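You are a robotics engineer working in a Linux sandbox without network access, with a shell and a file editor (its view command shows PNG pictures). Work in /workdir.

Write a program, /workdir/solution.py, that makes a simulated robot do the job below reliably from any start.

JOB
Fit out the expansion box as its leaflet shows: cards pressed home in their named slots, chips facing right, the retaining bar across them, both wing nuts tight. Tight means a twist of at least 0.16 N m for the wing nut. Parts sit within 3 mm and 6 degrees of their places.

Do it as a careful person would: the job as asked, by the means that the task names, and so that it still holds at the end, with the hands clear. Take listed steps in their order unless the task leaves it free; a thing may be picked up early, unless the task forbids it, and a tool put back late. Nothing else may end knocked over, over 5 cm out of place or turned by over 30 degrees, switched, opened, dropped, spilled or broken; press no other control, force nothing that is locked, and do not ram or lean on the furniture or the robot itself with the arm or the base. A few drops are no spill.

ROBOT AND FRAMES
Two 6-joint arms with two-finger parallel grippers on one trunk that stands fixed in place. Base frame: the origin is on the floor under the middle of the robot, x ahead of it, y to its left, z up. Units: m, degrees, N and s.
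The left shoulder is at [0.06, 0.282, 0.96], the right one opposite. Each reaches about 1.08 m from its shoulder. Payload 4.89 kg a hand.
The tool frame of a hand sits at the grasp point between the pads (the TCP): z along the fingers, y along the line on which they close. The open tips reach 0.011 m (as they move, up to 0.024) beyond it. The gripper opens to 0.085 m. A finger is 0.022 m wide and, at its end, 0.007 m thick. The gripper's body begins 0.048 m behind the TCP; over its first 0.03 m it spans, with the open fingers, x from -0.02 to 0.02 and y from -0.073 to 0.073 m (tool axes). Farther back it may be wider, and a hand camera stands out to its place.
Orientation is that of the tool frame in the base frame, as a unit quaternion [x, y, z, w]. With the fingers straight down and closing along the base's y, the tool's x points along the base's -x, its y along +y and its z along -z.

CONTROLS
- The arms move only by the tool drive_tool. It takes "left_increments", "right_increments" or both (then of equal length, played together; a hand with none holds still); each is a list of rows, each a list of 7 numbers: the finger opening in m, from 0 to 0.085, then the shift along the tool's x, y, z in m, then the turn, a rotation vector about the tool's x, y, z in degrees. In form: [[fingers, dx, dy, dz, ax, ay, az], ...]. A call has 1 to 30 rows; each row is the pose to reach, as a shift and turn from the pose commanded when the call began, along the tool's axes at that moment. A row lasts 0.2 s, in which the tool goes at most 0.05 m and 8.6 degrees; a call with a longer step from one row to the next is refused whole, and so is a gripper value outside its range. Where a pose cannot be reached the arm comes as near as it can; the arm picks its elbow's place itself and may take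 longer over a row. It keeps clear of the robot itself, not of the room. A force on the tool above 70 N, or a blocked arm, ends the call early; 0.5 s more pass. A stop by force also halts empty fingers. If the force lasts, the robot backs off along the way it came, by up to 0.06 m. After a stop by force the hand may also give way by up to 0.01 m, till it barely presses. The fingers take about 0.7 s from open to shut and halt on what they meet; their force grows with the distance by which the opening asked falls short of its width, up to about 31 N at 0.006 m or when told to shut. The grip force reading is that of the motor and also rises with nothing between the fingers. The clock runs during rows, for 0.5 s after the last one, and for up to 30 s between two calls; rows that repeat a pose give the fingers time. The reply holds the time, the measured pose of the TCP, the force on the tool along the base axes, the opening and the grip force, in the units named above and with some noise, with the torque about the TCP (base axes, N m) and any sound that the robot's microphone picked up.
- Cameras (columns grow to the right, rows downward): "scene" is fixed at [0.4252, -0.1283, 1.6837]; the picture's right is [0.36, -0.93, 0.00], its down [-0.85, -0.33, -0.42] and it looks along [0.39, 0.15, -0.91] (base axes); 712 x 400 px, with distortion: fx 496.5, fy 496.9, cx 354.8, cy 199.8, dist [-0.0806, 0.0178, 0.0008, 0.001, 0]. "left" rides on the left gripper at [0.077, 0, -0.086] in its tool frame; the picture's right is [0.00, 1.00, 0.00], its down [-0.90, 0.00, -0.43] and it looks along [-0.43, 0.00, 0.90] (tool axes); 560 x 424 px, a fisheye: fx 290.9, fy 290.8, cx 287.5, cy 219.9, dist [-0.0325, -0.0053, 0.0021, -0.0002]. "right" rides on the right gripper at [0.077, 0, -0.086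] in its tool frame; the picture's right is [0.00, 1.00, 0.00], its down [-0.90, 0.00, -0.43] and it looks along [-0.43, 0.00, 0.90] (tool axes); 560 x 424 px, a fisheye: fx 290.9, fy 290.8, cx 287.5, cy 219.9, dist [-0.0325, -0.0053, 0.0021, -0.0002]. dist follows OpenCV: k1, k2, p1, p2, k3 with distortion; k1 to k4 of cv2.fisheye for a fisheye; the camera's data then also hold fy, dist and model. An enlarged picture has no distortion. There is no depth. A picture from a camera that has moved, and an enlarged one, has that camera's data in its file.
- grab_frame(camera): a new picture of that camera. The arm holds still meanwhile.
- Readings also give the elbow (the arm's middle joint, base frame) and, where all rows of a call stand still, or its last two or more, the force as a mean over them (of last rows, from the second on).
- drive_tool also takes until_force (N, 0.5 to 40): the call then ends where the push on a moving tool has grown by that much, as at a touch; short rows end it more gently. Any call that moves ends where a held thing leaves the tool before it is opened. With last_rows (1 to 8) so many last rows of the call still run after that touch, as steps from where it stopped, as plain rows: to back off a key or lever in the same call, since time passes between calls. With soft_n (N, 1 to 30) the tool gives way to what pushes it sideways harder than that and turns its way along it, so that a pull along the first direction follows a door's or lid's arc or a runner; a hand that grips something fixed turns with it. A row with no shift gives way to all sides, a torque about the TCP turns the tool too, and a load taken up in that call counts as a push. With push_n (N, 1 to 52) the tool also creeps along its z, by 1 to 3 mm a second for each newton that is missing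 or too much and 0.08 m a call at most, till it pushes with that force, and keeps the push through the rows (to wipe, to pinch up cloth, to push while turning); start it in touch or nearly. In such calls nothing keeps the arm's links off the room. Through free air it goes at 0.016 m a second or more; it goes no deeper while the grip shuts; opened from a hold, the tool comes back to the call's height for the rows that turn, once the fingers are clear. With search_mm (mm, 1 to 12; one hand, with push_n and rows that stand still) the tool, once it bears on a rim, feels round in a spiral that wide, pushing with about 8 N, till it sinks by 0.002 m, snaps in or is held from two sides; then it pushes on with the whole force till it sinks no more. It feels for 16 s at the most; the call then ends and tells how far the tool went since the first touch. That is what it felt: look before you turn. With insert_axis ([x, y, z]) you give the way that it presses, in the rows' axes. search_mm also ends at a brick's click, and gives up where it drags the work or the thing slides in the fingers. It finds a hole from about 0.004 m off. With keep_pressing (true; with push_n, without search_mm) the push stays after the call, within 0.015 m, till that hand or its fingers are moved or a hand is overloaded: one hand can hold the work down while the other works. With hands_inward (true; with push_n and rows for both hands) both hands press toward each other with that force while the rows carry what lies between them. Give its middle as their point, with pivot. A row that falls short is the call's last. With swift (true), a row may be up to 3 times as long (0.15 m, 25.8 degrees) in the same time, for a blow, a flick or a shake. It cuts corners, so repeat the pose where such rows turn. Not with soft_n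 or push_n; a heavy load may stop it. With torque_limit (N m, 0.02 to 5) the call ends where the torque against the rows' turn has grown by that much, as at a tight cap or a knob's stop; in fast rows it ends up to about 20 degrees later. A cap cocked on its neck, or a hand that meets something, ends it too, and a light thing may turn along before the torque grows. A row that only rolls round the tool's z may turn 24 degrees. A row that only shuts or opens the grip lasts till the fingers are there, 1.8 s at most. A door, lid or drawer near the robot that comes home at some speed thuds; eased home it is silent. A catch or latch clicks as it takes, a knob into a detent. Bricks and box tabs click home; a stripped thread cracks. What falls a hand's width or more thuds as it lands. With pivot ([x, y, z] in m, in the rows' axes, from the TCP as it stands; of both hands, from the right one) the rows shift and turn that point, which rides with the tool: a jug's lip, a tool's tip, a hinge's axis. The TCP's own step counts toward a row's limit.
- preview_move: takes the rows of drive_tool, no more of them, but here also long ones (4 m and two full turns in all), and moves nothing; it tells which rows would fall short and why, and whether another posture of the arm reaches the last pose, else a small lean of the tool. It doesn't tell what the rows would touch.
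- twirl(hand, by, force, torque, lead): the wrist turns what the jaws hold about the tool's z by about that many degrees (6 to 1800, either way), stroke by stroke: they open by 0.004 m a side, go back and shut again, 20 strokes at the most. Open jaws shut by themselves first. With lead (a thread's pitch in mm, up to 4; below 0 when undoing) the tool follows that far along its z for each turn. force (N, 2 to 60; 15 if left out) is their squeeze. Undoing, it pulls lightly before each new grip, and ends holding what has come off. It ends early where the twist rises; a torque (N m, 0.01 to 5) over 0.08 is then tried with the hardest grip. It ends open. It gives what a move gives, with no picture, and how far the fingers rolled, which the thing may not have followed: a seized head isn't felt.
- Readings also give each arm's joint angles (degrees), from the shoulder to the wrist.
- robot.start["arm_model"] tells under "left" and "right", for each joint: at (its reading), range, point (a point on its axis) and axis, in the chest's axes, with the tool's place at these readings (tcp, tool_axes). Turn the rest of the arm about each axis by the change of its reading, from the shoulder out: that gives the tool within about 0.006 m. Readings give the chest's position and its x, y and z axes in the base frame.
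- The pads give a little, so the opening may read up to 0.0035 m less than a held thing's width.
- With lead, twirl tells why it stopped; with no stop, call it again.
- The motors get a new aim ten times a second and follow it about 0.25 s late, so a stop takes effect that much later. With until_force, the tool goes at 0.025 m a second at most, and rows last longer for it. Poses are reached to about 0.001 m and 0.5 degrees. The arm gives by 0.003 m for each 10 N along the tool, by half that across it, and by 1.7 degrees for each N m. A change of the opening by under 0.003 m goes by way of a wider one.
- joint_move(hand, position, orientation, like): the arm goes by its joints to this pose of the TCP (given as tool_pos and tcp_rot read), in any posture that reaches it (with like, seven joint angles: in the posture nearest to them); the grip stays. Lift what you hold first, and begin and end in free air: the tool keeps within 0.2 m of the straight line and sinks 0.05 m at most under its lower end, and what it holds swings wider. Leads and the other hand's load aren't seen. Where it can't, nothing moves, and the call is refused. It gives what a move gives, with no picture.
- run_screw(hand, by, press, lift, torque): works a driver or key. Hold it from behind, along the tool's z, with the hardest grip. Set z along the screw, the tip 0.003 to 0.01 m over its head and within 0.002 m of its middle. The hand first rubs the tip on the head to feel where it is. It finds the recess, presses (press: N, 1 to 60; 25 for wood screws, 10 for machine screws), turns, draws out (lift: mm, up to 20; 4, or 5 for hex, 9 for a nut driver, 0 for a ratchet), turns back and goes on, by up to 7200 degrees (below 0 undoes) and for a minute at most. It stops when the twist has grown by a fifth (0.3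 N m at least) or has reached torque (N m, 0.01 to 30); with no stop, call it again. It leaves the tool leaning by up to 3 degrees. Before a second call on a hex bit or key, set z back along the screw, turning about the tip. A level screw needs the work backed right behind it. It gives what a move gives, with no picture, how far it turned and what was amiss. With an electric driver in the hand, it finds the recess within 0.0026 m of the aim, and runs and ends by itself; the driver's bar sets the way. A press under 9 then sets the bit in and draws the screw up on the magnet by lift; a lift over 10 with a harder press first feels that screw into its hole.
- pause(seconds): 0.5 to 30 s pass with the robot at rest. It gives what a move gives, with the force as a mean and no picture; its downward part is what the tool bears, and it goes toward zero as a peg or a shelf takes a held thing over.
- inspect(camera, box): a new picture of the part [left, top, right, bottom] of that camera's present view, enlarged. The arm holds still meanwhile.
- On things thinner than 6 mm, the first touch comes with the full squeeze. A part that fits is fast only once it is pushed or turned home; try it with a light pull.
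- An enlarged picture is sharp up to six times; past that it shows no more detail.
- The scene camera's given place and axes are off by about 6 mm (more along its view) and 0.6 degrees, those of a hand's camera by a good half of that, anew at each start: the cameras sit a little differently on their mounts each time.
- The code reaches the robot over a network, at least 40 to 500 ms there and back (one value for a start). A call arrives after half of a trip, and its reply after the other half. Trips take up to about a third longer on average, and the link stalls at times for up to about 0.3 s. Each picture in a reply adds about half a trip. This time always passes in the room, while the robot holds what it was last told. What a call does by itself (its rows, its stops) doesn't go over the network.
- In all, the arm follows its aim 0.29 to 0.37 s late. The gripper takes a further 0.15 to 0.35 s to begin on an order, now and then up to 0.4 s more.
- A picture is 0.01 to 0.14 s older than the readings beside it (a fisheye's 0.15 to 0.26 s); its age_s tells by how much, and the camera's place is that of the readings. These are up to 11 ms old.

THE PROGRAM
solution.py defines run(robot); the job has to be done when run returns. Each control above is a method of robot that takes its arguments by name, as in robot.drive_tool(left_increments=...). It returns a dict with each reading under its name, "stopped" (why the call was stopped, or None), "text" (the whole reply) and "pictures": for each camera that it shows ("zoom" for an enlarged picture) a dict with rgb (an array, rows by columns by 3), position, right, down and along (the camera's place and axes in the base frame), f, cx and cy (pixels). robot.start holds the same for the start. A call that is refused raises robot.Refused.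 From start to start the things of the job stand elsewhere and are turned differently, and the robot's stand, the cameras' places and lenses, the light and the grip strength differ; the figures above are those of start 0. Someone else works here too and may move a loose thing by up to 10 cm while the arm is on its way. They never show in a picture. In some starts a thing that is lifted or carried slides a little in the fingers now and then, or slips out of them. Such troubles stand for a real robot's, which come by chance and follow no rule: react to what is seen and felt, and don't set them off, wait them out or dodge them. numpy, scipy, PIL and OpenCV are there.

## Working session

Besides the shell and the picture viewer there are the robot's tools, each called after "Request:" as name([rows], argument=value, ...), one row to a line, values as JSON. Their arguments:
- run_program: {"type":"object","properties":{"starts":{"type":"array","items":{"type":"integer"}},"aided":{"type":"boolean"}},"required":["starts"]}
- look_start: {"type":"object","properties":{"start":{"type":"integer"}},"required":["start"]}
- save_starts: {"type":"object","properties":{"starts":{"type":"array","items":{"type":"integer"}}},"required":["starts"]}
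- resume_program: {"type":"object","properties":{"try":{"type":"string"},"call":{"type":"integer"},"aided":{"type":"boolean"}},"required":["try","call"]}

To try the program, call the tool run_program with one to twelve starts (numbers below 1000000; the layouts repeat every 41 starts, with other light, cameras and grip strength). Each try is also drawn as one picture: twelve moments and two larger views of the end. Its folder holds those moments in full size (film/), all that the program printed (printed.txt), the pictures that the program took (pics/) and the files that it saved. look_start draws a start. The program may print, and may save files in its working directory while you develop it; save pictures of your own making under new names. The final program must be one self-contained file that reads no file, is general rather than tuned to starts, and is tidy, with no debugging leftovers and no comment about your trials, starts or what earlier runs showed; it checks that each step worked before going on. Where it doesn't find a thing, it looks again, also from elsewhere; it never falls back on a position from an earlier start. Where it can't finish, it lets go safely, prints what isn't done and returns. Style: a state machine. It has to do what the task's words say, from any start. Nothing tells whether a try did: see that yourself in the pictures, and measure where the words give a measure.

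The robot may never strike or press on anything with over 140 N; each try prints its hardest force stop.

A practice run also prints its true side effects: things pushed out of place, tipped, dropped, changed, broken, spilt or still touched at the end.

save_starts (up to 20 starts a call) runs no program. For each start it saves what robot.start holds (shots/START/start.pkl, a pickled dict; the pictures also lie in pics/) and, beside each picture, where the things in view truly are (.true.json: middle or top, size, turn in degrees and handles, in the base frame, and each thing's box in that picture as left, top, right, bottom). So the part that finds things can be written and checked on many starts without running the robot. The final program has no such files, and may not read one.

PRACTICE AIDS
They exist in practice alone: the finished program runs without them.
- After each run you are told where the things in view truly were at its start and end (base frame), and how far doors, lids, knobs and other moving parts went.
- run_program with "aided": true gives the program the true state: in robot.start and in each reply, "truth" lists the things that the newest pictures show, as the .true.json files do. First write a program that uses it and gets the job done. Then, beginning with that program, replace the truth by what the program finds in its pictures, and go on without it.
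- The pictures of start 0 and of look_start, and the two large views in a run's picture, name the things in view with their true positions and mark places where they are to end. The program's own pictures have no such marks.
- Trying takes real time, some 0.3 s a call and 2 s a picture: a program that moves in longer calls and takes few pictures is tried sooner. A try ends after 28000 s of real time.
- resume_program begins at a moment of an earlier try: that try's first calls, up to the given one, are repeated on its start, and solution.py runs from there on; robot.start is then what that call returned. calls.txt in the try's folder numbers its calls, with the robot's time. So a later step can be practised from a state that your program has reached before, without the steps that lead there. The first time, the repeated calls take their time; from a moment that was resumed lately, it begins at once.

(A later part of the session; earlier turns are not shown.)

```bash
cd /workdir/dev; cat src/j_job.py
```

```text
# -------------------------------------------------------------------------------------- the job

TIGHT = 0.24            # N m, measured at rest; the job asks for 0.16
WING_PLAY = 28.0        # how far the wings lag behind the fingers that push them
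NUDGES = [(0, 0), (0, 0), (0, 1), (0, -1), (1, 0), (-1, 0)]    # ways to shift the aim after so many misses
GATE = 0.15             # from the box's middle to a point just beyond its end
IN_PLACE = 0.0028
TRIES = 16


class Job(Planner):
    """The state machine. Each state is a method that returns the next one, or None at the end."""

    def __init__(self, robot):
        super().__init__(robot)
        self.setbacks = (Trouble, robot.Refused, ValueError, IndexError, cv2.error)
        self.first_views = [View(arm, arm.lens) for arm in self.arms]
        self.tries = 0
        self.intent = None      # the grasp to which a hand is on its way

    def run(self):
        """A step that fails, is refused or gets nothing useful out of its pictures leads to recover."""
        state = self.find_box
        while state:
            try:
                state = state()
            except self.setbacks as setback:
                print(setback)
                state = self.recover

    def find_box(self):
        sightings = sorted((option for view in self.first_views for option in hunt_box(view)[:1]), key=RANK)
        points = [place[:3, 3] for _, place in sightings] + [0.75 * direction(yaw) for yaw in (0, 40, -40)]
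        self.arm = self.nearest_arm(points[0])
        self.park(self.arm.partner)
        for point in points:
            self.box = self.box_near(np.r_[point[:2], TABLE_HEIGHT + RIM])
            if self.box is not None:
                return self.survey
        raise Trouble("the box is not to be found")

    def survey(self):
        self.park(self.arm.partner)
        views = self.leaflet_views(self.arm, 0.55 - 0.04 * (self.tries % 3))
        self.fence_off(views)
        for arm in (self.arm, self.arm.partner):
            if norm(self.box[:3, 3] - arm.shoulder) < 1.0:
                self.calibrate(arm)
        self.fence_off(views)
        return self.take_stock

    def take_stock(self):
        """Finds all parts before any is moved, so that the hands know what is in their way."""
        for part in self.parts:
            if part.origin is None or part.lost is not None:
                self.find(part)
        return self.find_part

    def find(self, part):
        part.pose = self.search(part)
        if part.pose is None:
            part.lost = self.search_points(part)[0] if part.lost is None else part.lost
            return
        part.lost = None
        if part.origin is None:
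            part.origin = part.pose
            if len(part.shape.stand) and abs(part.pose[2, 3] - self.table - part.shape.rest) < 0.003:
                self.stands.append((part.pose, part.shape.stand))

    def doubt(self, reason):
        """The part is to be looked for anew, and so are the loose parts close to it."""
        point = put(self.part.pose, self.part.shape.middle)
        for other in self.parts:
            if not other.seated and other.pose is not None and norm(put(other.pose, other.shape.middle) - point) < 0.05:
                other.lost = put(other.pose, other.shape.middle)
        self.part.pose = None
        return Trouble(f"the {self.part.name} {reason}")

    def next_part(self):
        self.part.seated, self.part.done, self.tries = True, True, 0
        print(f"the {self.part.name} is in place")
        left = [part for part in self.parts if not part.done]
        if left and left[0].shape is NUT:       # the far stud first, while the way along the bar is free
            store = self.search_points(left[0])[0]
            left.sort(key=lambda nut: -norm(put(self.box, nut.seat[:3, 3]) - store))
        self.part = left[0] if left else None
        return self.find_part if left else self.finish

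    def find_part(self):
        part = self.part
        if part.pose is None:
            self.find(part)
        if part.pose is None:
            self.tries += 2
            raise Trouble(f"the {part.name} is not to be found")
        for other in self.parts:        # a nut that has come down on the other free stud is to stay there
            if part.shape is other.shape is NUT and not other.done \
                    and norm((self.box @ other.seat - part.pose)[:3, 3]) < 0.012:
                part.name, part.seat, other.name, other.seat = other.name, other.seat, part.name, part.seat
        return self.check_others if part.shape is not NUT and self.offset() <= IN_PLACE else self.pick

    def take(self, arm, grasp, place):
        """From a little way off, slides the fingers round a part that has this pose, and grips it."""
        part, tool, start = self.part, place @ grasp.tool, arm.aim
        part.failed.append(grasp)
        arm.settle(backed(tool, APPROACH - 0.01), UP * tip_depth(grasp.opening))
        arrived = arm.feel((APPROACH - 0.01) * tool[:3, 2])
        if not arrived and put(inv(tool), arm.tool[:3, 3])[2] > -0.003:
            arm.move(backed(arm.tool, 0.001), rest=1)
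            arrived = True
        if arrived:
            arm.grip(0)
        leeway = 0.003 if grasp.width > 0.007 else 0.005
        if part.shape is NUT and not grasp.firm:
            leeway = grasp.width - 0.005
        if not arrived or abs(arm.width - grasp.width) > leeway:
            arm.grip(grasp.opening)
            arm.move(backed(arm.aim, APPROACH), start, step=0.015)
            return False
        if grasp.firm:
            part.failed.pop()
        arm.load, arm.grasp, arm.held, arm.slipped, self.intent = part, grasp, inv(grasp.tool), False, None
        return True

    def pick(self):
        part = self.part
        _, arm, grasp = self.choose_grasp(part, part.pose)
        if grasp is None:
            return self.shove
        self.intent = grasp
        self.travel(self.calibrate(arm), backed(part.pose @ grasp.tool, APPROACH), grasp.opening)
        seen = self.measure(arm, part, part.pose, sliding(part.pose, 0.0035, 6 if part.shape is NUT else 2))
        if seen is None:
            raise self.doubt("is not where it was")
        if not self.take(arm, grasp, seen):
            raise self.doubt("was not gripped")
        part.pose = seen
        if part.shape is CARD and grasp.firm and self.offset() < 0.015 and part.misses % 3:
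            return self.press_card
        if part.shape is NUT and self.offset() < 0.015:
            return self.try_thread
        arm.shift(UP * 0.024, step=0.008, rest=0)
        arm.shift(UP * (part.shape.lift - 0.024), step=0.025, rest=0)
        return self.carry

    def shove(self):
        """Pushes or drags a part that no hand can grasp a little way with the shut fingers."""
        part = self.part
        choice = self.choose_shove(part) if len(part.shoved) < 5 else None
        if choice is None:
            self.tries += 2
            raise self.doubt("lies where no hand can get at it")
        shove, arm, start, end = choice
        part.shoved.append(shove.shift / norm(shove.shift))
        self.travel(self.calibrate(arm), shifted(start, UP * 0.02), 0)
        arm.settle(shifted(start, UP * 0.02), UP * tip_depth(0))
        if not arm.feel(-UP * (0.026 if shove.pressed else 0.02), force=2.5, step=0.002):
            arm.move(shifted(arm.tool, UP * 0.0005))
        if arm.tool[2, 3] < start[2, 3] + (0.006 if shove.pressed else 0.003):
            if shove.pressed:
                arm.shift(shove.shift, step=0.005, push_n=4)
            else:
                arm.feel((end - start)[:3, 3])
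                arm.shift(-0.004 * part.shoved[-1])
            part.pose = shove.after
        arm.shift(UP * 0.04, step=0.015)
        raise self.doubt("had to be pushed free")

    def put_down(self):
        """Puts a nut on the table to take it anew, for this hand cannot set it on as it holds it."""
        arm, nut = self.arm, self.part
        self.tries += 1
        if self.tries > TRIES:
            return self.give_up
        arm.come_to_rest()
        seen = self.measure(arm, nut, arm.tool @ arm.held, (0.008, 0.004, 0.008, 12, 12, 12))
        if seen is not None:
            arm.held = inv(arm.tool) @ seen
        self.travel(arm, shifted(self.choose_spot(arm) @ inv(arm.held), UP * 0.02))
        arm.feel(-UP * 0.024, force=2.5, step=0.002)
        nut.go_missing(self.let_go(arm))
        return self.find_part

    def hand_over(self):
        """The other hand takes the part, for this one cannot set it in as it holds it."""
        giver, taker, part = self.arm, self.arm.partner, self.part
        self.tries += 1
        if self.tries > TRIES:
            return self.give_up
        place, grasp = self.choose_meeting(giver)
        self.intent = grasp
        self.park(taker)
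        self.travel(giver, place @ inv(giver.held))
        self.travel(taker, backed(place @ grasp.tool, 2 * APPROACH), grasp.opening)
        if self.measure_offered(giver) > 0.005:
            return self.hand_over
        if not self.take(taker, grasp, giver.tool @ giver.held):
            raise Trouble(f"the {taker.name} hand did not get hold of the {part.name}")
        giver.load, self.arm = None, taker
        giver.grip(giver.grasp.opening)
        giver.move(backed(giver.aim, 2 * APPROACH), step=0.015, rest=0)
        self.park(giver)
        return self.carry

    def carry(self):
        """Brings the part to just over its place, measuring both the box and the part as it is held."""
        arm, part = self.arm, self.part
        ease, seat = self.best_seat(arm, part, arm.hold(), self.obstacles())
        if ease == -np.inf:
            return self.put_down if part.shape is NUT else self.hand_over
        self.park(arm.partner)
        nudge = np.multiply(NUDGES[part.misses % len(NUDGES)], 0.0009)
        seat = pose((*nudge, 0)) @ inv(self.box) @ seat
        if part.shape is not NUT or not self.follow_bar(arm, seat):
            over = shifted(self.box @ seat @ inv(arm.held), UP * (part.shape.entry + 0.02))
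            self.travel(arm, self.raised(arm, over, arm.width, arm.cargo()))
        if not self.measure_box(arm):
            raise Trouble("the box has moved")
        for _ in range(4):
            steady = self.measure_held(arm) < 0.0012
            tool = shifted(self.box @ seat @ inv(arm.held), UP * (part.shape.entry + 0.005))
            nose = put(arm.held, UP * part.shape.solids[:, 0, 2].min())
            near = norm(put(tool, nose) - put(arm.tool, nose)) < 0.003
            if not near:
                arm.move(shifted(tool, UP * (arm.aim[2, 3] - tool[2, 3])), tool, step=0.015, rest=1)
            arm.settle(tool, nose)
            if near and steady:
                break
        return {CARD: self.press_card, BAR: self.lower_bar, NUT: self.start_nut}[part.shape]

    def follow_bar(self, arm, seat):
        """Brings a nut in from the nearer end of the box and low along the bar, not across the open tub.
        Returns whether that way is open."""
        x, y, _ = put(inv(self.box), (arm.aim @ arm.held)[:3, 3])
        first = x if abs(x) < GATE and abs(y) < 0.02 else np.copysign(GATE, x)
        way = [self.box @ pose((along, 0, NUT.entry + 0.005)) @ seat
               for along in np.linspace(first - seat[0, 3], 0, 40)]
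        if gap_to(self.standing(), np.vstack([put(place, NUT.points) for place in way]), 0.003) < 0.003 \
                or self.ease(arm, way @ inv(arm.held), arm.width, self.obstacles()) == -np.inf:
            return False
        self.travel(arm, self.raised(arm, way[0] @ inv(arm.held), arm.width, arm.cargo()))
        self.measure_held(arm)
        arm.move(way[0] @ inv(arm.held), way[-1] @ inv(arm.held), step=0.012)
        return True

    def height_left(self):
        """How far the held part still is above its place."""
        return (self.arm.tool @ self.arm.held - self.box @ self.part.seat)[2, 3]

    def missed(self, reason):
        self.part.misses += 1
        return Trouble(f"the {self.part.name} {reason}")

    def let_go(self, arm, extra=0.008):
        arm.load, place = None, arm.tool @ arm.held
        arm.grip(arm.width + extra)
        arm.shift(UP * 0.04, step=0.015)
        return place

    def press_card(self):
        arm, card = self.arm, self.part
        arm.heard = ""
        arm.feel(UP * (0.013 - self.height_left()), force=10)
        if self.height_left() > 0.03:
            raise self.missed("missed its guides")
        for force in (12, 12 + 4 * min(card.misses, 3)):
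            arm.shift(-UP * (self.height_left() + 0.012), step=0.003, rest=1, until_force=force)
            if arm.heard:
                break
        card.pose = self.let_go(arm)
        return self.check_seat

    def lower_bar(self):
        arm, bar = self.arm, self.part
        arm.feel(UP * (0.001 - self.height_left()), step=0.003)
        arm.shift(UP * 0.001, rest=1)
        self.measure_held(arm)
        ends = put(arm.tool @ arm.held, [(x, 0, 0) for x in POST_X])[:, 2] - self.table - BAR_HOME
        if ends.max() > BAR.entry - 0.004:
            raise self.missed("missed a stud")
        bar.pose = self.let_go(arm)
        return self.check_seat

    def offset(self):
        """How far any corner of the part, as last seen, is from where it belongs."""
        part = self.part
        points = corners(part.shape.solids[:2])
        seats = [self.box @ part.seat @ spin(yaw) for yaw in part.shape.turns]
        return min(norm(put(part.pose, points) - put(seat, points), axis=1).max() for seat in seats)

    def check_seat(self):
        seen = self.seen_in_box(self.arm, self.part, 0.008)
        if seen is None:
            self.part.go_missing(self.part.pose)
        else:
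            self.part.pose = seen
        if seen is None or self.offset() > IN_PLACE:
            raise self.missed("does not sit in its place")
        return self.check_others

    def check_others(self):
        """A part that had to be fetched back may have dragged a card out; such a card has its turn again."""
        cards = [part for part in self.parts if part.done and part.shape is CARD]
        if self.part.strayed and cards:
            self.look_at(self.arm, put(self.box, UP * CARD_HOME), 0.22)
            view = self.arm.view(put(self.box, BOX_RIM))
            for card in cards:
                seat = self.box @ card.seat
                if locate([view], card.model, seat, (0.002, 0.002, 0.004, 2, 2, 1), self.blockers(card))[1] < 0.4:
                    print(f"the {card.name} is no longer in its place")
                    card.go_missing(seat)
        return self.next_part

    def start_nut(self):
        """Sets the nut on its stud and turns it onto the thread."""
        arm = self.arm
        arm.shift(-UP * 0.012, step=0.002, rest=0, until_force=2.5)
        arm.shift(-UP * 0.0012, rest=1)
        axis = (arm.tool @ arm.held)[:3, 3]
        arm.move(*(turned(arm.aim, axis, UP * yaw) for yaw in np.linspace(0, NUT.sweep[-1], 13)[1:]))
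        return self.try_thread

    def try_thread(self):
        """Makes sure with a light pull that the nut has taken its thread, and only then lets go."""
        arm, nut = self.arm, self.part
        arm.shift(UP * 0.004, step=0.002, rest=3)
        if arm.force[2] > -1.5:
            raise self.missed("did not take its thread")
        arm.shift(-UP * 0.003, rest=1)
        nut.pose = self.let_go(arm)
        nut.seated = True
        return self.run_nut_down

    def run_nut_down(self):
        """Pushes the wings round, half a turn at a stroke, until the nut bears and then is tight."""
        nut = self.part
        point = put(self.box, nut.seat[:3, 3]) + UP * 0.003
        options = [option for arm in self.arms for option in self.spinners(arm, point)]
        if not options:
            raise Trouble(f"no hand reaches the {nut.name}")
        arm = self.calibrate(max(options, key=RANK)[1])
        self.look_at(arm, point, 0.18)
        self.measure_box(arm)
        point = put(self.box, nut.seat[:3, 3]) + UP * 0.003
        seen = self.measure(arm, nut, level(point, heading(nut.pose[:3, 0])), (0.0015, 0.0015, 0.005, 0, 0, 90))
        if seen is None or norm((seen[:3, 3] - point)[:2]) > 0.003:
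            nut.go_missing(nut.pose)
            raise Trouble(f"the {nut.name} is not on its stud")
        nut.pose = seen
        middle = max(self.spinners(arm, point), key=RANK)[2]
        wings = heading(middle[:3, 0]) - heading(seen[:3, 0])
        roll = (wings + STROKE) % 180 - STROKE
        target = middle @ spin(roll)
        self.travel(arm, shifted(target, UP * 0.03), AROUND)
        arm.settle(shifted(target, UP * 0.03), UP * tip_depth(STRADDLE))
        if not arm.feel(-UP * 0.03):
            raise Trouble(f"the fingers met the {nut.name}")
        for _ in range(20):
            arm.grip(STRADDLE)
            if arm.width > STRADDLE + 0.004:
                raise Trouble(f"the fingers are askew on the {nut.name}")
            tight = arm.roll(STROKE - roll, torque_limit=0.12) and self.tighten(arm)
            arm.grip(AROUND)
            if tight:
                arm.shift(UP * 0.04)
                return self.next_part
            reached = turn_of(inv(middle) @ arm.aim)[2]
            roll = (reached - WING_PLAY + STROKE + 2) % 180 - STROKE - 2
            arm.roll(roll - reached, middle @ spin(roll))
        raise Trouble(f"the {nut.name} does not come tight")

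    def twist(self, arm):
        """The twist that the fingers put on the nut, once it has come to rest."""
        readings = []
        for seconds in (1.5, 0.5, 0.5, 0.5, 0.5):
            arm.wait(seconds)
            readings.append(-arm.moment @ arm.tool[:3, 2])
            if np.mean(readings) < TIGHT - 0.04:
                break
        return np.mean(readings)

    def tighten(self, arm):
        """Turns on in small steps while the nut bears. Returns whether it is tight."""
        for attempt in range(12):
            twist = self.twist(arm)
            if twist >= TIGHT:
                print(f"the {self.part.name} is tight at {twist:.2f} N m")
                return True
            step = np.clip((TIGHT - twist) * 80, 4, 12)
            if twist < 0.05 and attempt > 2 or arm.posture(arm.aim).roll + step > ROLL_RANGE:
                break
            arm.drive([arm.aim @ spin(step * share) for share in (0.25, 0.5, 0.75, 1)])
        return False

    def recover(self):
        self.tries += 1
        if self.tries > TRIES + 6:
            return None
        for arm in self.arms:
            arm.wait()
            if arm.load and arm.has_lost_hold():
                arm.load.go_missing(arm.tool @ arm.held)
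                arm.load = None
                arm.grip(0.02)
            if arm.trail and self.intent:
                self.part.failed += [self.intent] * 4
            arm.back_off()
        self.intent = None
        if self.tries > TRIES or self.part is None:
            return self.give_up
        if self.box is None:
            return self.find_box
        if not any(arm.calibrated for arm in self.arms):
            return self.survey
        if self.arm.load:
            return self.carry
        if self.part.seated:
            return self.run_nut_down
        return self.take_stock

    def give_up(self):
        """Puts down what is still in a hand: where it came from, or else on a free spot close by."""
        for arm in self.arms:
            if arm.load:
                self.park(arm.partner)
                back, low = arm.load.origin @ inv(arm.held), self.obstacles()
                if not arm.grasp.firm or self.ease(arm, [back], arm.width, low) == -np.inf:
                    middle = put(arm.aim @ arm.held, arm.load.shape.middle)
                    spot = min(self.free_spots(low), key=lambda point: norm(point - middle), default=middle)
                    back = shifted(arm.aim, spot - middle)
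                back = self.raised(arm, back, arm.width, arm.cargo())
                self.travel(arm, self.within_reach(arm, back, LEAST_SLACK, 0.012))
                arm.feel(-UP * (put(arm.aim, arm.cargo())[:, 2].min() - self.table + 0.005))
                self.let_go(arm)
        return self.finish

    def finish(self):
        for arm in self.arms:
            self.park(arm)


def run(robot):
    job = Job(robot)
    job.run()
    left = [part.name for part in job.parts if not part.done]
    print("not done: " + ", ".join(left) if left else "the expansion box is fitted out")
```

```bash
cd /workdir/dev; cat src/i_plans.py; cat z_dev.py
```

```text
# ------------------------------------------------------------------------------ choosing grasps

APPROACH = 0.05         # the last stretch to a part, which the fingers go along their own axis
STRADDLE = 0.015        # opening with which the pads clear a nut's hub and push its wings
AROUND = 0.044          # opening with which they pass round the wings
STROKE = 104.0          # how far the wrist turns to each side of its middle


@dataclass
class Shove:
    """A way to move a part with the tip of the shut fingers."""
    promise: float          # the more room it leaves around the part, the higher
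    tip: np.ndarray         # where the tip meets the part
    shift: np.ndarray       # by which it takes the part along
    after: np.ndarray       # the pose in which that should leave the part
    pressed: bool           # the tip presses on top and drags, rather than pushing from behind


def backed(tool, way):
    return tool @ pose((0, 0, -way))


def hand_gap(giver, taker):
    """How far apart two hands keep on one part while the one grasp comes and the other goes."""
    if not 45 < tilt(inv(giver.tool) @ taker.tool) < 155:
        return -1.0
    hand = np.vstack([hand_points(giver.width), hand_points(giver.opening)])
    other, gap = [*hand_solids(taker.width), *hand_solids(taker.opening)], 0.018
    for going, coming in ((0, 0), (0, 0.025), (0.025, 0)):
        if gap > 0:
            gap = distance(put(inv(backed(taker.tool, coming)) @ backed(giver.tool, going), hand), other, gap)
    return gap


def clearance(tool, links, opening, points):
    """The least distance from the hand, the wrist and the forearm to any of the points, up to 0.01."""
    local = put(inv(tool), points)
    near = (np.abs(local[:, 1]) < 0.085) & (np.abs(local[:, 0] - 0.024) < 0.086) & (local[:, 2] < 0.035)
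    links = links[links[:, 2] < points[:, 2].max(initial=0) + LINK_RADIUS + 0.01]
    return min([distance(local[near], hand_solids(opening), 0.01)]
               + [norm(points - link, axis=1).min() - LINK_RADIUS for link in links])


class Planner(Lookout):
    """Weighs the ways to take a part up, to pass it from hand to hand and to set it in."""

    def ease(self, arm, tools, opening, low):
        """Up to 1.4: how well an arm stands at all these poses, clear of low points; -inf if it cannot."""
        postures = [arm.posture(tool) for tool in tools]
        slack, roll = min(p.slack for p in postures), max(abs(p.roll) for p in postures)
        if slack < LEAST_SLACK or roll > ROLL_RANGE or any(p.folded or p.cramped for p in postures):
            return -np.inf
        room = gap = np.inf
        for tool, p in zip(tools, postures):
            lowest = min(put(tool, hand_points(opening))[:, 2].min() + 0.002, p.links[:, 2].min() - LINK_RADIUS - 0.02)
            room = min(room, self.room(arm, tool, opening))
            gap = min(gap, lowest - self.table, clearance(tool, p.links, opening, low))
            if room < 0.003 or gap < 0.0005:
                return -np.inf
        return (min(slack / 0.04, 1) * 0.6 + min(room / 0.05, 1) * 0.4 + min(gap / 0.004, 1) * 0.4
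                - max(0.012 - room, 0) * 80 - roll / 1000)

    def best_seat(self, arm, part, grasp, low):
        """The ease and the pose of the best way to set in a part that is held so."""
        shape, held, best = part.shape, inv(grasp.tool), (-np.inf, None)
        for yaw in shape.turns if grasp.firm else ():
            seat = self.box @ part.seat @ spin(yaw)
            tools = [seat @ level(UP * shape.release, turn) @ grasp.tool for turn in shape.sweep]
            if best[0] < 1.3 and np.ptp([arm.posture(tool).roll for tool in tools]) < 180:
                above = self.raised(arm, tools[0], grasp.width, put(held, shape.points))
                best = max(best, (self.ease(arm, [*tools, above], grasp.width + 0.006, low), seat), key=RANK)
        return best

    def choose_grasp(self, part, place, dearest=np.inf):
        """Score, arm and grasp that serve best at both ends, or else for taking the part up from a place."""
        shape, low, best = part.shape, self.obstacles(but=part), (-np.inf, None, None)
        around = np.vstack([low, put(place, shell(shape.solids))])

        def options():
            yield from shape.grasps
            if best[0] < -1.6:
                yield from nut_pinches(place) if shape is NUT else shape.makeshifts

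        for grasp in options():
            tool = place @ grasp.tool
            lean = 180 - tilt(tool)
            if lean > 65 or grasp.cost > dearest or 1.4 - grasp.cost - lean / 40 - 3 * (not grasp.firm) <= best[0]:
                continue
            start = backed(tool, APPROACH)
            for arm in self.arms:
                cost = part.cost(grasp) + lean / 40 + 0.15 * (arm is not self.arm)
                ease = self.ease(arm, [tool, backed(tool, 0.02), shifted(tool, UP * shape.lift)], grasp.opening, low)
                if ease - cost > best[0]:
                    ease = min(ease, self.ease(arm, [start, shifted(start, UP * 0.03)], grasp.opening, around))
                if ease - cost > best[0]:
                    score = max(min(ease, self.best_seat(arm, part, grasp, low)[0]), ease - 3) - cost
                    best = max(best, (score, arm, grasp), key=RANK)
        return best

    def inland(self, points):
        """How far points lie within the ring of the things on the table, and so surely on it."""
        known = np.vstack([self.obstacles(but=self.part), self.backdrop[0][0][:3, 3],
                           *(part.origin[:3, 3] for part in self.parts if part.origin is not None)])
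        hull = cv2.convexHull(np.float32(known[:, :2]))
        return np.array([cv2.pointPolygonTest(hull, tuple(point[:2]), True) for point in points])

    def free_spots(self, low):
        """Points of the table that lie among the things on it, but not close to any."""
        grid = put(self.box, [(x, y, 0) for x, y in itertools.product(np.arange(-0.4, 0.41, 0.03), repeat=2)])
        return [point for point in grid[self.inland(grid) > 0]
                if norm(low[:, :2] - point[:2], axis=1).min() > 0.04 and gap_to(self.backdrop, [point], 1) > 0.05]

    def contacts(self, part, yaw):
        """Where a finger tip may take a part along this way, and whether it has to press on top to do so."""
        middle, body = put(part.pose, part.shape.middle), put(part.pose, part.shape.skin)
        along, across, _ = put(inv(level(middle, yaw)), body).T
        for aside in (0, 0.4, -0.4, 0.8, -0.8) if part.shape is not NUT else (0,):
            lane = body[np.argsort(along)][np.abs(across[np.argsort(along)] - aside * across.max()) < 0.006]
            for top in {lane[0, 2], lane[:, 2].max()}:
                height = max(top - 0.0045, self.table + 0.0008)
                yield np.r_[lane[np.argmax(lane[:, 2] > height + 0.001), :2], height], False
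        if part.shape is not NUT and body[:, 2].max() < self.table + 0.018:
            for ahead in (0, 0.5 * along[np.abs(across) < 0.004].max()):
                tip = middle + ahead * direction(yaw)
                yield np.r_[tip[:2], body[norm((body - tip)[:, :2], axis=1) < 0.014, 2].max() + 0.002], True

    def shoves(self, part):
        """Ways to move a part into free space."""
        shape, things = part.shape, [*self.standing(part), (self.box, TUB_SOLIDS), *self.backdrop]
        least = min(gap_to(things, put(part.pose, shape.skin) + UP * 0.002, 0) - 0.0008, -0.001)
        for yaw in range(0, 360, 30):
            for tip, pressed in self.contacts(part, yaw):
                lever = (put(part.pose, shape.middle) - tip) * (1, 1, 0)
                for way in (0.012, 0.025, 0.04, 0.06) + (0.08, 0.1, 0.125, 0.15) * pressed:
                    shift = way * direction(yaw)
                    turn = np.degrees(np.cross(shift, lever) / (0.3 * shape.radius ** 2 + lever @ lever))
                    after = shifted(turned(part.pose, tip, turn * (shape is not NUT)), shift)
                    if gap_to(things, put(after, shape.skin) + UP * 0.002, 0) < least:
                        break
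                    room = gap_to(things, put(after, shape.middle)[None] + UP * 0.03, 0.1)
                    yield Shove(room + min(way, 0.06) / 4, tip, shift, after, pressed)

    def shoving_hand(self, shove, low, around):
        """An arm that can make a shove, with the tool's first and last pose; None if there is none."""
        along = shove.shift / norm(shove.shift) * (not shove.pressed)
        for lean, arm, roll in itertools.product((0, 20, 40), self.arms, (0, 90, -90, 180)):
            tool = tool_pose(shove.tip, heading(shove.tip - arm.shoulder), lean, tip_depth(0)) @ spin(roll)
            tool = shifted(tool, UP * (shove.tip[2] - put(tool, hand_points(0))[:, 2].min()))
            start, end = shifted(tool, -0.017 * along), shifted(tool, shove.shift - 0.009 * along)
            way = [between(tool, end, share) for share in np.linspace(0, 1, 3 + int(norm(shove.shift) / 0.03))]
            if self.ease(arm, [shifted(start, UP * rise) for rise in (0, 0.02, 0.05)], 0, around) > 0 \
                    and self.ease(arm, [*way, shifted(end, UP * 0.03)], 0, low) > 0:
                return arm, start, end

    def choose_shove(self, part):
        """A shove after which a part is likely to be grasped, with the hand to make it; None if there is none."""
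        low, options = self.obstacles(but=part), []
        around = np.vstack([low, put(part.pose, part.shape.skin)])
        shoves = sorted(self.shoves(part), key=attrgetter("promise"), reverse=True)
        inland = self.inland([put(place, part.shape.middle) for place in (part.pose, *(s.after for s in shoves))])
        dearest = 4.5 if part.shape is NUT else 1.2
        for shove in itertools.compress(shoves, inland[1:] > min(inland[0], 0) - 0.02):
            if len(options) < 40 and all(norm(shove.after - other[1].after) > 0.015 for other in options):
                hand = self.shoving_hand(shove, low, around)
                if hand:
                    tried = sum(max(shove.shift @ other / norm(shove.shift), 0) ** 2 for other in part.shoved)
                    score = max(self.choose_grasp(part, shove.after, dearest)[0], 20 * shove.promise - 12)
                    options.append((score - 3 * tried, shove, *hand))
        return max(options, key=RANK)[1:] if options else None

    def choose_spot(self, arm):
        """A pose in which to put a nut down for a better grasp, as nearly upright as the hand allows."""
        low, best = self.obstacles(), (-np.inf, None)
        outline = np.vstack([NUT_MODEL.edges[:, 0], put(inv(arm.held), hand_points(arm.grasp.opening))])
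        spots = sorted(self.free_spots(low), key=lambda point: norm(point - self.box[:3, 3]))
        for lean, roll, yaw in itertools.product(range(0, 65, 4), (0, 180), range(0, 360, 30)):
            stance = tool_pose((0, 0, 0), yaw, lean) @ spin(roll) @ arm.held
            heights, slant = put(stance, outline)[:, 2], tilt(stance)
            fall = heights[:len(NUT_MODEL.edges)].min() - heights.min()
            for point in spots if fall < 0.006 else ():
                cost = slant / 45 + 2 * (slant > 35) + lean / 60 + 150 * fall + 2 * norm(point - self.box[:3, 3])
                if 1.4 - cost > best[0]:
                    place = shifted(stance, point - UP * heights.min())
                    tool = place @ inv(arm.held)
                    ease = self.ease(arm, [tool, shifted(tool, UP * 0.04)], arm.grasp.opening, low)
                    best = max(best, (ease - cost, place), key=RANK)
        if best[1] is None:
            raise Trouble(f"there is no spot to put the {arm.load.name} down")
        return best[1]

    def choose_meeting(self, giver):
        """Where to hold a part out, and the grasp with which the other hand is to take it: one with which
        that hand can set it in, or else one that leaves room for such a grasp by the giver. If the hands
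        have met already, the part stays where it is if it can."""
        part, low, giving = giver.load, self.obstacles(), giver.hold()

        @cache
        def final(arm, grasp):
            return self.best_seat(arm, part, grasp, low)[0] > -np.inf

        def suitable(grasps):
            yield from (grasp for grasp in grasps if final(giver.partner, grasp))
            yield from (grasp for grasp in grasps if any(
                final(giver, last) and hand_gap(grasp, last) > 0.004 for last in part.shape.grasps))

        gaps = {grasp: hand_gap(giving, grasp) for grasp in part.shape.grasps + part.shape.makeshifts[:500]}
        options = sorted((grasp for grasp in gaps if gaps[grasp] > 0.004), key=lambda grasp: (
            part.cost(grasp) - gaps[grasp] / 0.012 + abs(tilt(inv(giving.tool) @ grasp.tool) - 90) / 90))
        here = giver.tool @ giver.held
        if norm((giver.partner.tool - here)[:3, 3]) < 0.2:
            for grasp in suitable([g for g in options if self.meeting_ease(giver, here, g, low) > -np.inf]):
                return here, grasp
        for grasp in suitable(options):
            place = self.meeting_place(giver, grasp, low)
            if place is not None:
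                return place, grasp
        raise Trouble(f"the hands cannot pass the {part.name}")

    def meeting_ease(self, giver, place, taking, low):
        """How well both arms stand with the part between them at this place."""
        hands = (giver, place @ inv(giver.held)), (giver.partner, place @ taking.tool)
        links = [arm.posture(tool).links for arm, tool in hands]
        if norm(links[0][:, None] - links[1], axis=2).min() < 2 * LINK_RADIUS + 0.04:
            return -np.inf
        return min(self.ease(arm, [tool, backed(tool, 2 * APPROACH)], WIDE_OPEN, low) for arm, tool in hands)

    def meeting_place(self, giver, taking, low):
        """The best pose for a part between both hands: low, over the box, each hand from its own side."""
        taker, shape, giving = giver.partner, giver.load.shape, giver.hold()
        up, left = -giving.tool[:3, 2] - taking.tool[:3, 2], giver.side * (taking.tool - giving.tool)[:3, 2]
        frame = pose(shape.middle)
        frame[:3, :3] = np.transpose([axis / norm(axis) for axis in (np.cross(left, up), left, up)])
        best = (-np.inf, None)
        for share, lean, turn, roll in itertools.product((0, 0.3, 0.6, 1), (0, 25, 50), (0, 25, -25), (0, 25, -25)):
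            cost = share + (lean + abs(turn) + abs(roll)) / 150
            if 1.4 - cost <= best[0]:
                continue
            point = self.box[:3, 3] + share * ((0.55, 0, self.table) - self.box[:3, 3])
            place = level(point, heading(point) + turn) @ pose(turn=(roll, -lean, 0)) @ inv(frame)
            for arm, grasp in ((giver, giving), (taker, taking)):
                place = self.raised(arm, place @ grasp.tool, grasp.opening, put(inv(grasp.tool), shape.points))
                place = place @ inv(grasp.tool)
            place = shifted(place, UP * 0.02)
            best = max(best, (self.meeting_ease(giver, place, taking, low) - cost, place), key=RANK)
        return best[1]

    def spinners(self, arm, point):
        """(ease, arm, pose) of ways to set the tool on a stud, leaning only if reach asks for it."""
        options = []
        for lean in (0, 3, 6, 9):
            tool = tool_pose(point + UP * 0.015 * np.radians(lean), heading(point - arm.shoulder), lean,
                             tip_depth(STRADDLE))
            for turn in (0, 45, -45):
                middle = tool @ spin(turn - arm.posture(tool).roll)
                tools = [shifted(middle, UP * 0.02) @ spin(roll)
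                         for roll in np.linspace(-STROKE, STROKE, 7)]
                ease = self.ease(arm, tools, AROUND, NO_POINTS)
                if ease > -np.inf:
                    options.append((ease - lean / 30 + 0.15 * (arm is self.arm), arm, middle))
        return options


# ================= dev: logging only
import pickle, traceback, time, sys, zlib
np.set_printoptions(precision=1, suppress=True, linewidth=200, floatmode='fixed')
CUR=[None]; LOG=[]; FITS=[]; TR={'now':[]}; CLOCK=[0,0]; JOB=[None]; VERBOSE=False; STOP=None; SKIP=()
DEV=open('dev.txt','w')
def say(*a): print(f'{CLOCK[0]:.0f}s c{CLOCK[1]}',*a,file=DEV,flush=True)
P=print
def print(*a,**k):
    if k: P(*a,**k)
    else: say(*a)
HAZ=[None]; RATE=0
class Spy:
    def __init__(s,r): s.r=r; s.start=r.start; s.Refused=r.Refused; s.take(r.start)
    def take(s,rep):
        CLOCK[0]=rep.get('time_s',CLOCK[0])
        if rep.get('truth') is not None: TR['now']=rep['truth']
        if rep.get('stopped') and 'as much as was asked' not in rep['stopped'] and 'amount asked' not in rep['stopped']: say('stopped:',rep['stopped'])
        for l in rep['text'].splitlines():
            if 'short by' in l or 'out of reach' in l: say(l,rep['left_joint angles'],rep['right_joint angles'])
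            if l.startswith('heard') and l.strip() not in('heard: snap','heard: pop'): say(l)
    def __getattr__(s,n):
        def f(**k):
            if HAZ[0] and n=='drive_tool':
                arm,rng,rate=HAZ[0]; rows=k.get(arm.name+'_increments',[]); prev=[0]*7
                for i,r in enumerate(rows):
                    if norm(np.subtract(r,prev)[1:4])>.004 and rng.uniform()<rate:
                        rows=[list(q) for q in rows[:i+2]]; rows[-1][0]=arm.width+.008; rows[i][0]=arm.width+.008; HAZ[0]=None
                        CLOCK[1]+=1; rep=s.r.drive_tool(**{arm.name+'_increments':rows}); s.take(rep); arm.note(rep); arm.aim=arm.tool; arm.still=False; arm.opening=rows[-1][0]
                        P_=arm.tool@arm.held; arm.load.go_missing(P_); arm.load.dropped=getattr(arm.load,'dropped',0)+1; arm.load=None; JOB[0].tries=0
                        raise Trouble(f'DROPPED at {put(inv(JOB[0].box),P_[:3,3])*1000}')
                    prev=r
            CLOCK[1]+=1; rep=getattr(s.r,n)(**k); s.take(rep); return rep
        return f
def chain():
    return [f.name for f in traceback.extract_stack() if f.name not in('<module>','run','_vinit','chain','_locate','<listcomp>','<genexpr>')][-6:]
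_vi=View.__init__
def _vinit(self,arm,picture,cast=None):
    if cast is not None: return _vi(self,arm,picture,cast)
    _vi(self,arm,picture); j=JOB[0]; self.n=len(LOG); self.truth=TR['now']
    LOG.append(dict(tag=chain(),part=j and j.part and j.part.name,hand=arm.name,pic=dict(picture),tool=arm.tool,width=arm.width,truth=TR['now'],clock=list(CLOCK),
        held=arm.held if arm.load else None,hands=self.hands,mount=arm.mount,balance=arm.balance,box=j and j.box,backdrop=j and j.backdrop))
View.__init__=_vinit
def who(model):
    if model is BOX: return 'expansion box',None
    for p in JOB[0].parts:
        if p.model is model: return ('wing nut' if p.shape is NUT else p.name),p.shape
    p=CUR[0]
    if p.shape.loose is model or model is BAR_ON_EDGE: return ('wing nut' if p.shape is NUT else p.name),p.shape
    return '?',None
def versus(name,shape,place,truth):
    ts=[t for t in truth if t['name']==name]
    if not ts: return ''
    c=put(place,{None:(0,-.0085,.06),CARD:(0,0,-.043),BAR:(0,0,-.004),NUT:(0,0,.0083)}[shape])
    t=min(ts,key=lambda t:norm(c-t['centre'])); dy=(heading(place[:3,0])-t['yaw']+90)%180-90
    return f"err {(c-t['centre'])*1000} yaw {dy:.1f} tilt {np.degrees(np.arccos(np.clip(place[2,2],-1,1))):.1f}/{t['tilt']}", norm(c-t['centre'])>.002 or abs(dy)>(4 if shape is NUT else 1.6) and t['tilt']<10
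_loc=locate
def _locate(views,model,guess,spread,blockers=()):
    place,share=_loc(views,model,guess,spread,blockers); name,shape=who(model); ch=chain()
    FITS.append(dict(views=[v.n for v in views],name=name,guess=guess,spread=spread,blockers=blockers,place=place,share=share,tag=ch,tools=[v.tool for v in views],mount=views[0].arm.mount))
    FITS[-1]['loose']=bool(shape and model is shape.loose)
    if 'calibrate_camera' in ch or 'rated' in ch or ch[-1]=='measure_offered': return place,share
    v=versus(name,shape,place,views[-1].truth); d=inv(guess)@place
    if VERBOSE or share<model.trust+.04*(len(views)==1) or v and v[1] and 'side_views' not in ch or norm(d[:3,3])>.004 and 'measure_held' in ch:
        say(f'fit{len(FITS)-1} v{views[-1].n}','/'.join(ch[-3:]),views[0].arm.name,name,f'share {share:.2f}','moved',d[:3,3]*1000,turn_of(d),v and v[0])
    return place,share
locate=_locate
_ll=locate_loose
def locate_loose(clues,shape,point,blockers,table):
    t0=time.time(); share,place=_ll(clues,shape,point,blockers,table); name=who(shape.loose)[0]; v=versus(name,shape,place,clues[-1].view.truth)
    FITS.append(dict(FITS[-1],place=place,share=share,guess=pose(point)))
    say(f'LOOSE fit{len(FITS)-1} v{clues[0].view.n}-{clues[-1].view.n}',name,f'share {share:.2f} at',point*1000,v and v[0],f'{time.time()-t0:.0f}s')
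    return share,place
def desc(g): return f'{"firm" if g.firm else "makeshift"} w{g.width*1000:.0f} at {put(g.tool,UP*tip_depth(g.width))*1000} lean {180-tilt(g.tool):.0f} cost {g.cost:.2f}'
NOTURN=False; DROP=None; NDROP=1
class DJob(Job):
    def run_nut_down(self):
        return self.next_part if NOTURN else Job.run_nut_down(self)
    def follow_bar(self,arm,seat):
        ok=Job.follow_bar(self,arm,seat)
        if not ok: say('NO GLIDE',self.part.name)
        return ok
    def choose_shove(self,part):
        t0=time.time(); r=Job.choose_shove(self,part)
        if r is None: say('NO SHOVE'); self.tries+=7*GALLERY
        else: say('shove plan','DRAG' if r[0].pressed else 'push',r[1].name,'from',put(r[2],UP*.024)*1000,f'lean {180-tilt(r[2]):.0f} by',r[0].shift*1000,f'{time.time()-t0:.0f}s')
        return r
    def choose_grasp(self,part,place,*a):
        CUR[0]=part; t0=time.time(); r=Job.choose_grasp(self,part,place,*a)
        if place is not part.pose: return r
        if r[1] is None: say('NO GRASP',part.name,part.pose.round(5).tolist()); return r
        _,arm,g=r
        if not g.firm or part.misses or tilt(part.pose)>4 or tilt(g.tool)<155 or time.time()-t0>8: say('grasp',part.name,arm.name,desc(g),f'world lean {180-tilt(part.pose@g.tool):.0f} {time.time()-t0:.0f}s')
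        return r
    def choose_meeting(self,giver):
        t0=time.time(); place,g=Job.choose_meeting(self,giver); say('meeting',place[:3,3]*1000,f'tilt {tilt(place):.0f}',desc(g),f'gap {hand_gap(giver.hold(),g)*1000:.0f} {time.time()-t0:.0f}s'); return place,g
    def choose_spot(self,arm):
        t0=time.time(); P_=Job.choose_spot(self,arm); say('spot',P_[:3,3]*1000,f'tilt {tilt(P_):.0f} lean {180-tilt(P_@inv(arm.held)):.0f} {time.time()-t0:.0f}s'); return P_
    def take(self,arm,grasp,place):
        ok=Job.take(self,arm,grasp,place)
        if not ok or not grasp.firm: say('take',ok,f'width {arm.width*1000:.1f}/{grasp.width*1000:.1f}',arm.force)
        return ok
    def carry(self):
        arm,part=self.arm,self.part
        if RATE and DROP(part) and getattr(part,'dropped',0)<NDROP and arm.grasp.firm and self.best_seat(arm,part,arm.hold(),self.obstacles())[1] is not None:
            HAZ[0]=(arm,np.random.default_rng(int(abs(self.box[0,3]*1e6)+len(LOG))),RATE)
            try: return Job.carry(self)
            finally: HAZ[0]=None
        if not RATE and DROP and DROP(part) and getattr(part,'dropped',0)<NDROP and (NDROP==1 or arm.grasp.firm):
            part.dropped=getattr(part,'dropped',0)+1; self.tries=0; rng=np.random.default_rng(int(abs(self.box[0,3]*1e6)+len(LOG)))
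            seat=self.best_seat(arm,part,arm.hold(),self.obstacles())[1]; seat=self.box@part.seat if seat is None else seat
            goal=self.raised(arm,seat@inv(arm.held),arm.width,arm.cargo()); rows=[]
            old=arm.drive; arm.drive=lambda tools,**k: rows.extend(tools)
            self.travel(arm,goal); del arm.drive
            k=int(rng.uniform(0,1)*len(rows)); arm.drive(rows[:k+1]); arm.opening=arm.width+.006; arm.drive([arm.aim]); part.go_missing(arm.tool@arm.held); arm.load=None
            raise Trouble('DROPPED on purpose')
        return Job.carry(self)
    def search(self,part):
        CUR[0]=part; place=Job.search(self,part)
        if place is None: say('NOT FOUND',part.name,[t for t in TR['now'] if t['name'] in part.name][:1]); self.tries+=4*GALLERY
        return place
    def give_up(self):
        if not GALLERY or self.part is None or any(a.load for a in self.arms): return Job.give_up(self)
        say('SKIPPED',self.part.name); self.part.done=True; self.part.lost=None; self.tries=0; self.part=next((p for p in self.parts if not p.done),None)
        return self.find_part if self.part else self.finish
GALLERY=False; CAP=2200
def run(robot):
    job=DJob(Spy(robot)); JOB[0]=job; state=job.find_box; t0=time.time(); n=0
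    for p in job.parts:
        if p.name in SKIP: p.done=True
    job.part=next(p for p in job.parts if not p.done)
    try:
        while state:
            if VERBOSE or state.__name__ not in('find_part','pick','carry','press_card','lower_bar','check_seat','check_others','next_part','start_nut','try_thread','run_nut_down','recover','take_stock'): say(state.__name__,job.part and job.part.name,job.arm.name)
            CUR[0]=job.part
            if STOP and STOP(job,state) or CLOCK[0]>CAP: break
            try: state=state()
            except Trouble as t: say('TROUBLE',state.__name__,t); n+=1; state=job.recover
    except Exception as e: traceback.print_exc(file=DEV); DEV.flush(); P('CRASH',repr(e))
    finally:
        P(n,'troubles; left:',[p.name for p in job.parts if not p.done],CLOCK,len(LOG),'views',f'{time.time()-t0:.0f}s real')
        pickle.dump((LOG,FITS),open('log.pkl','wb'))
```

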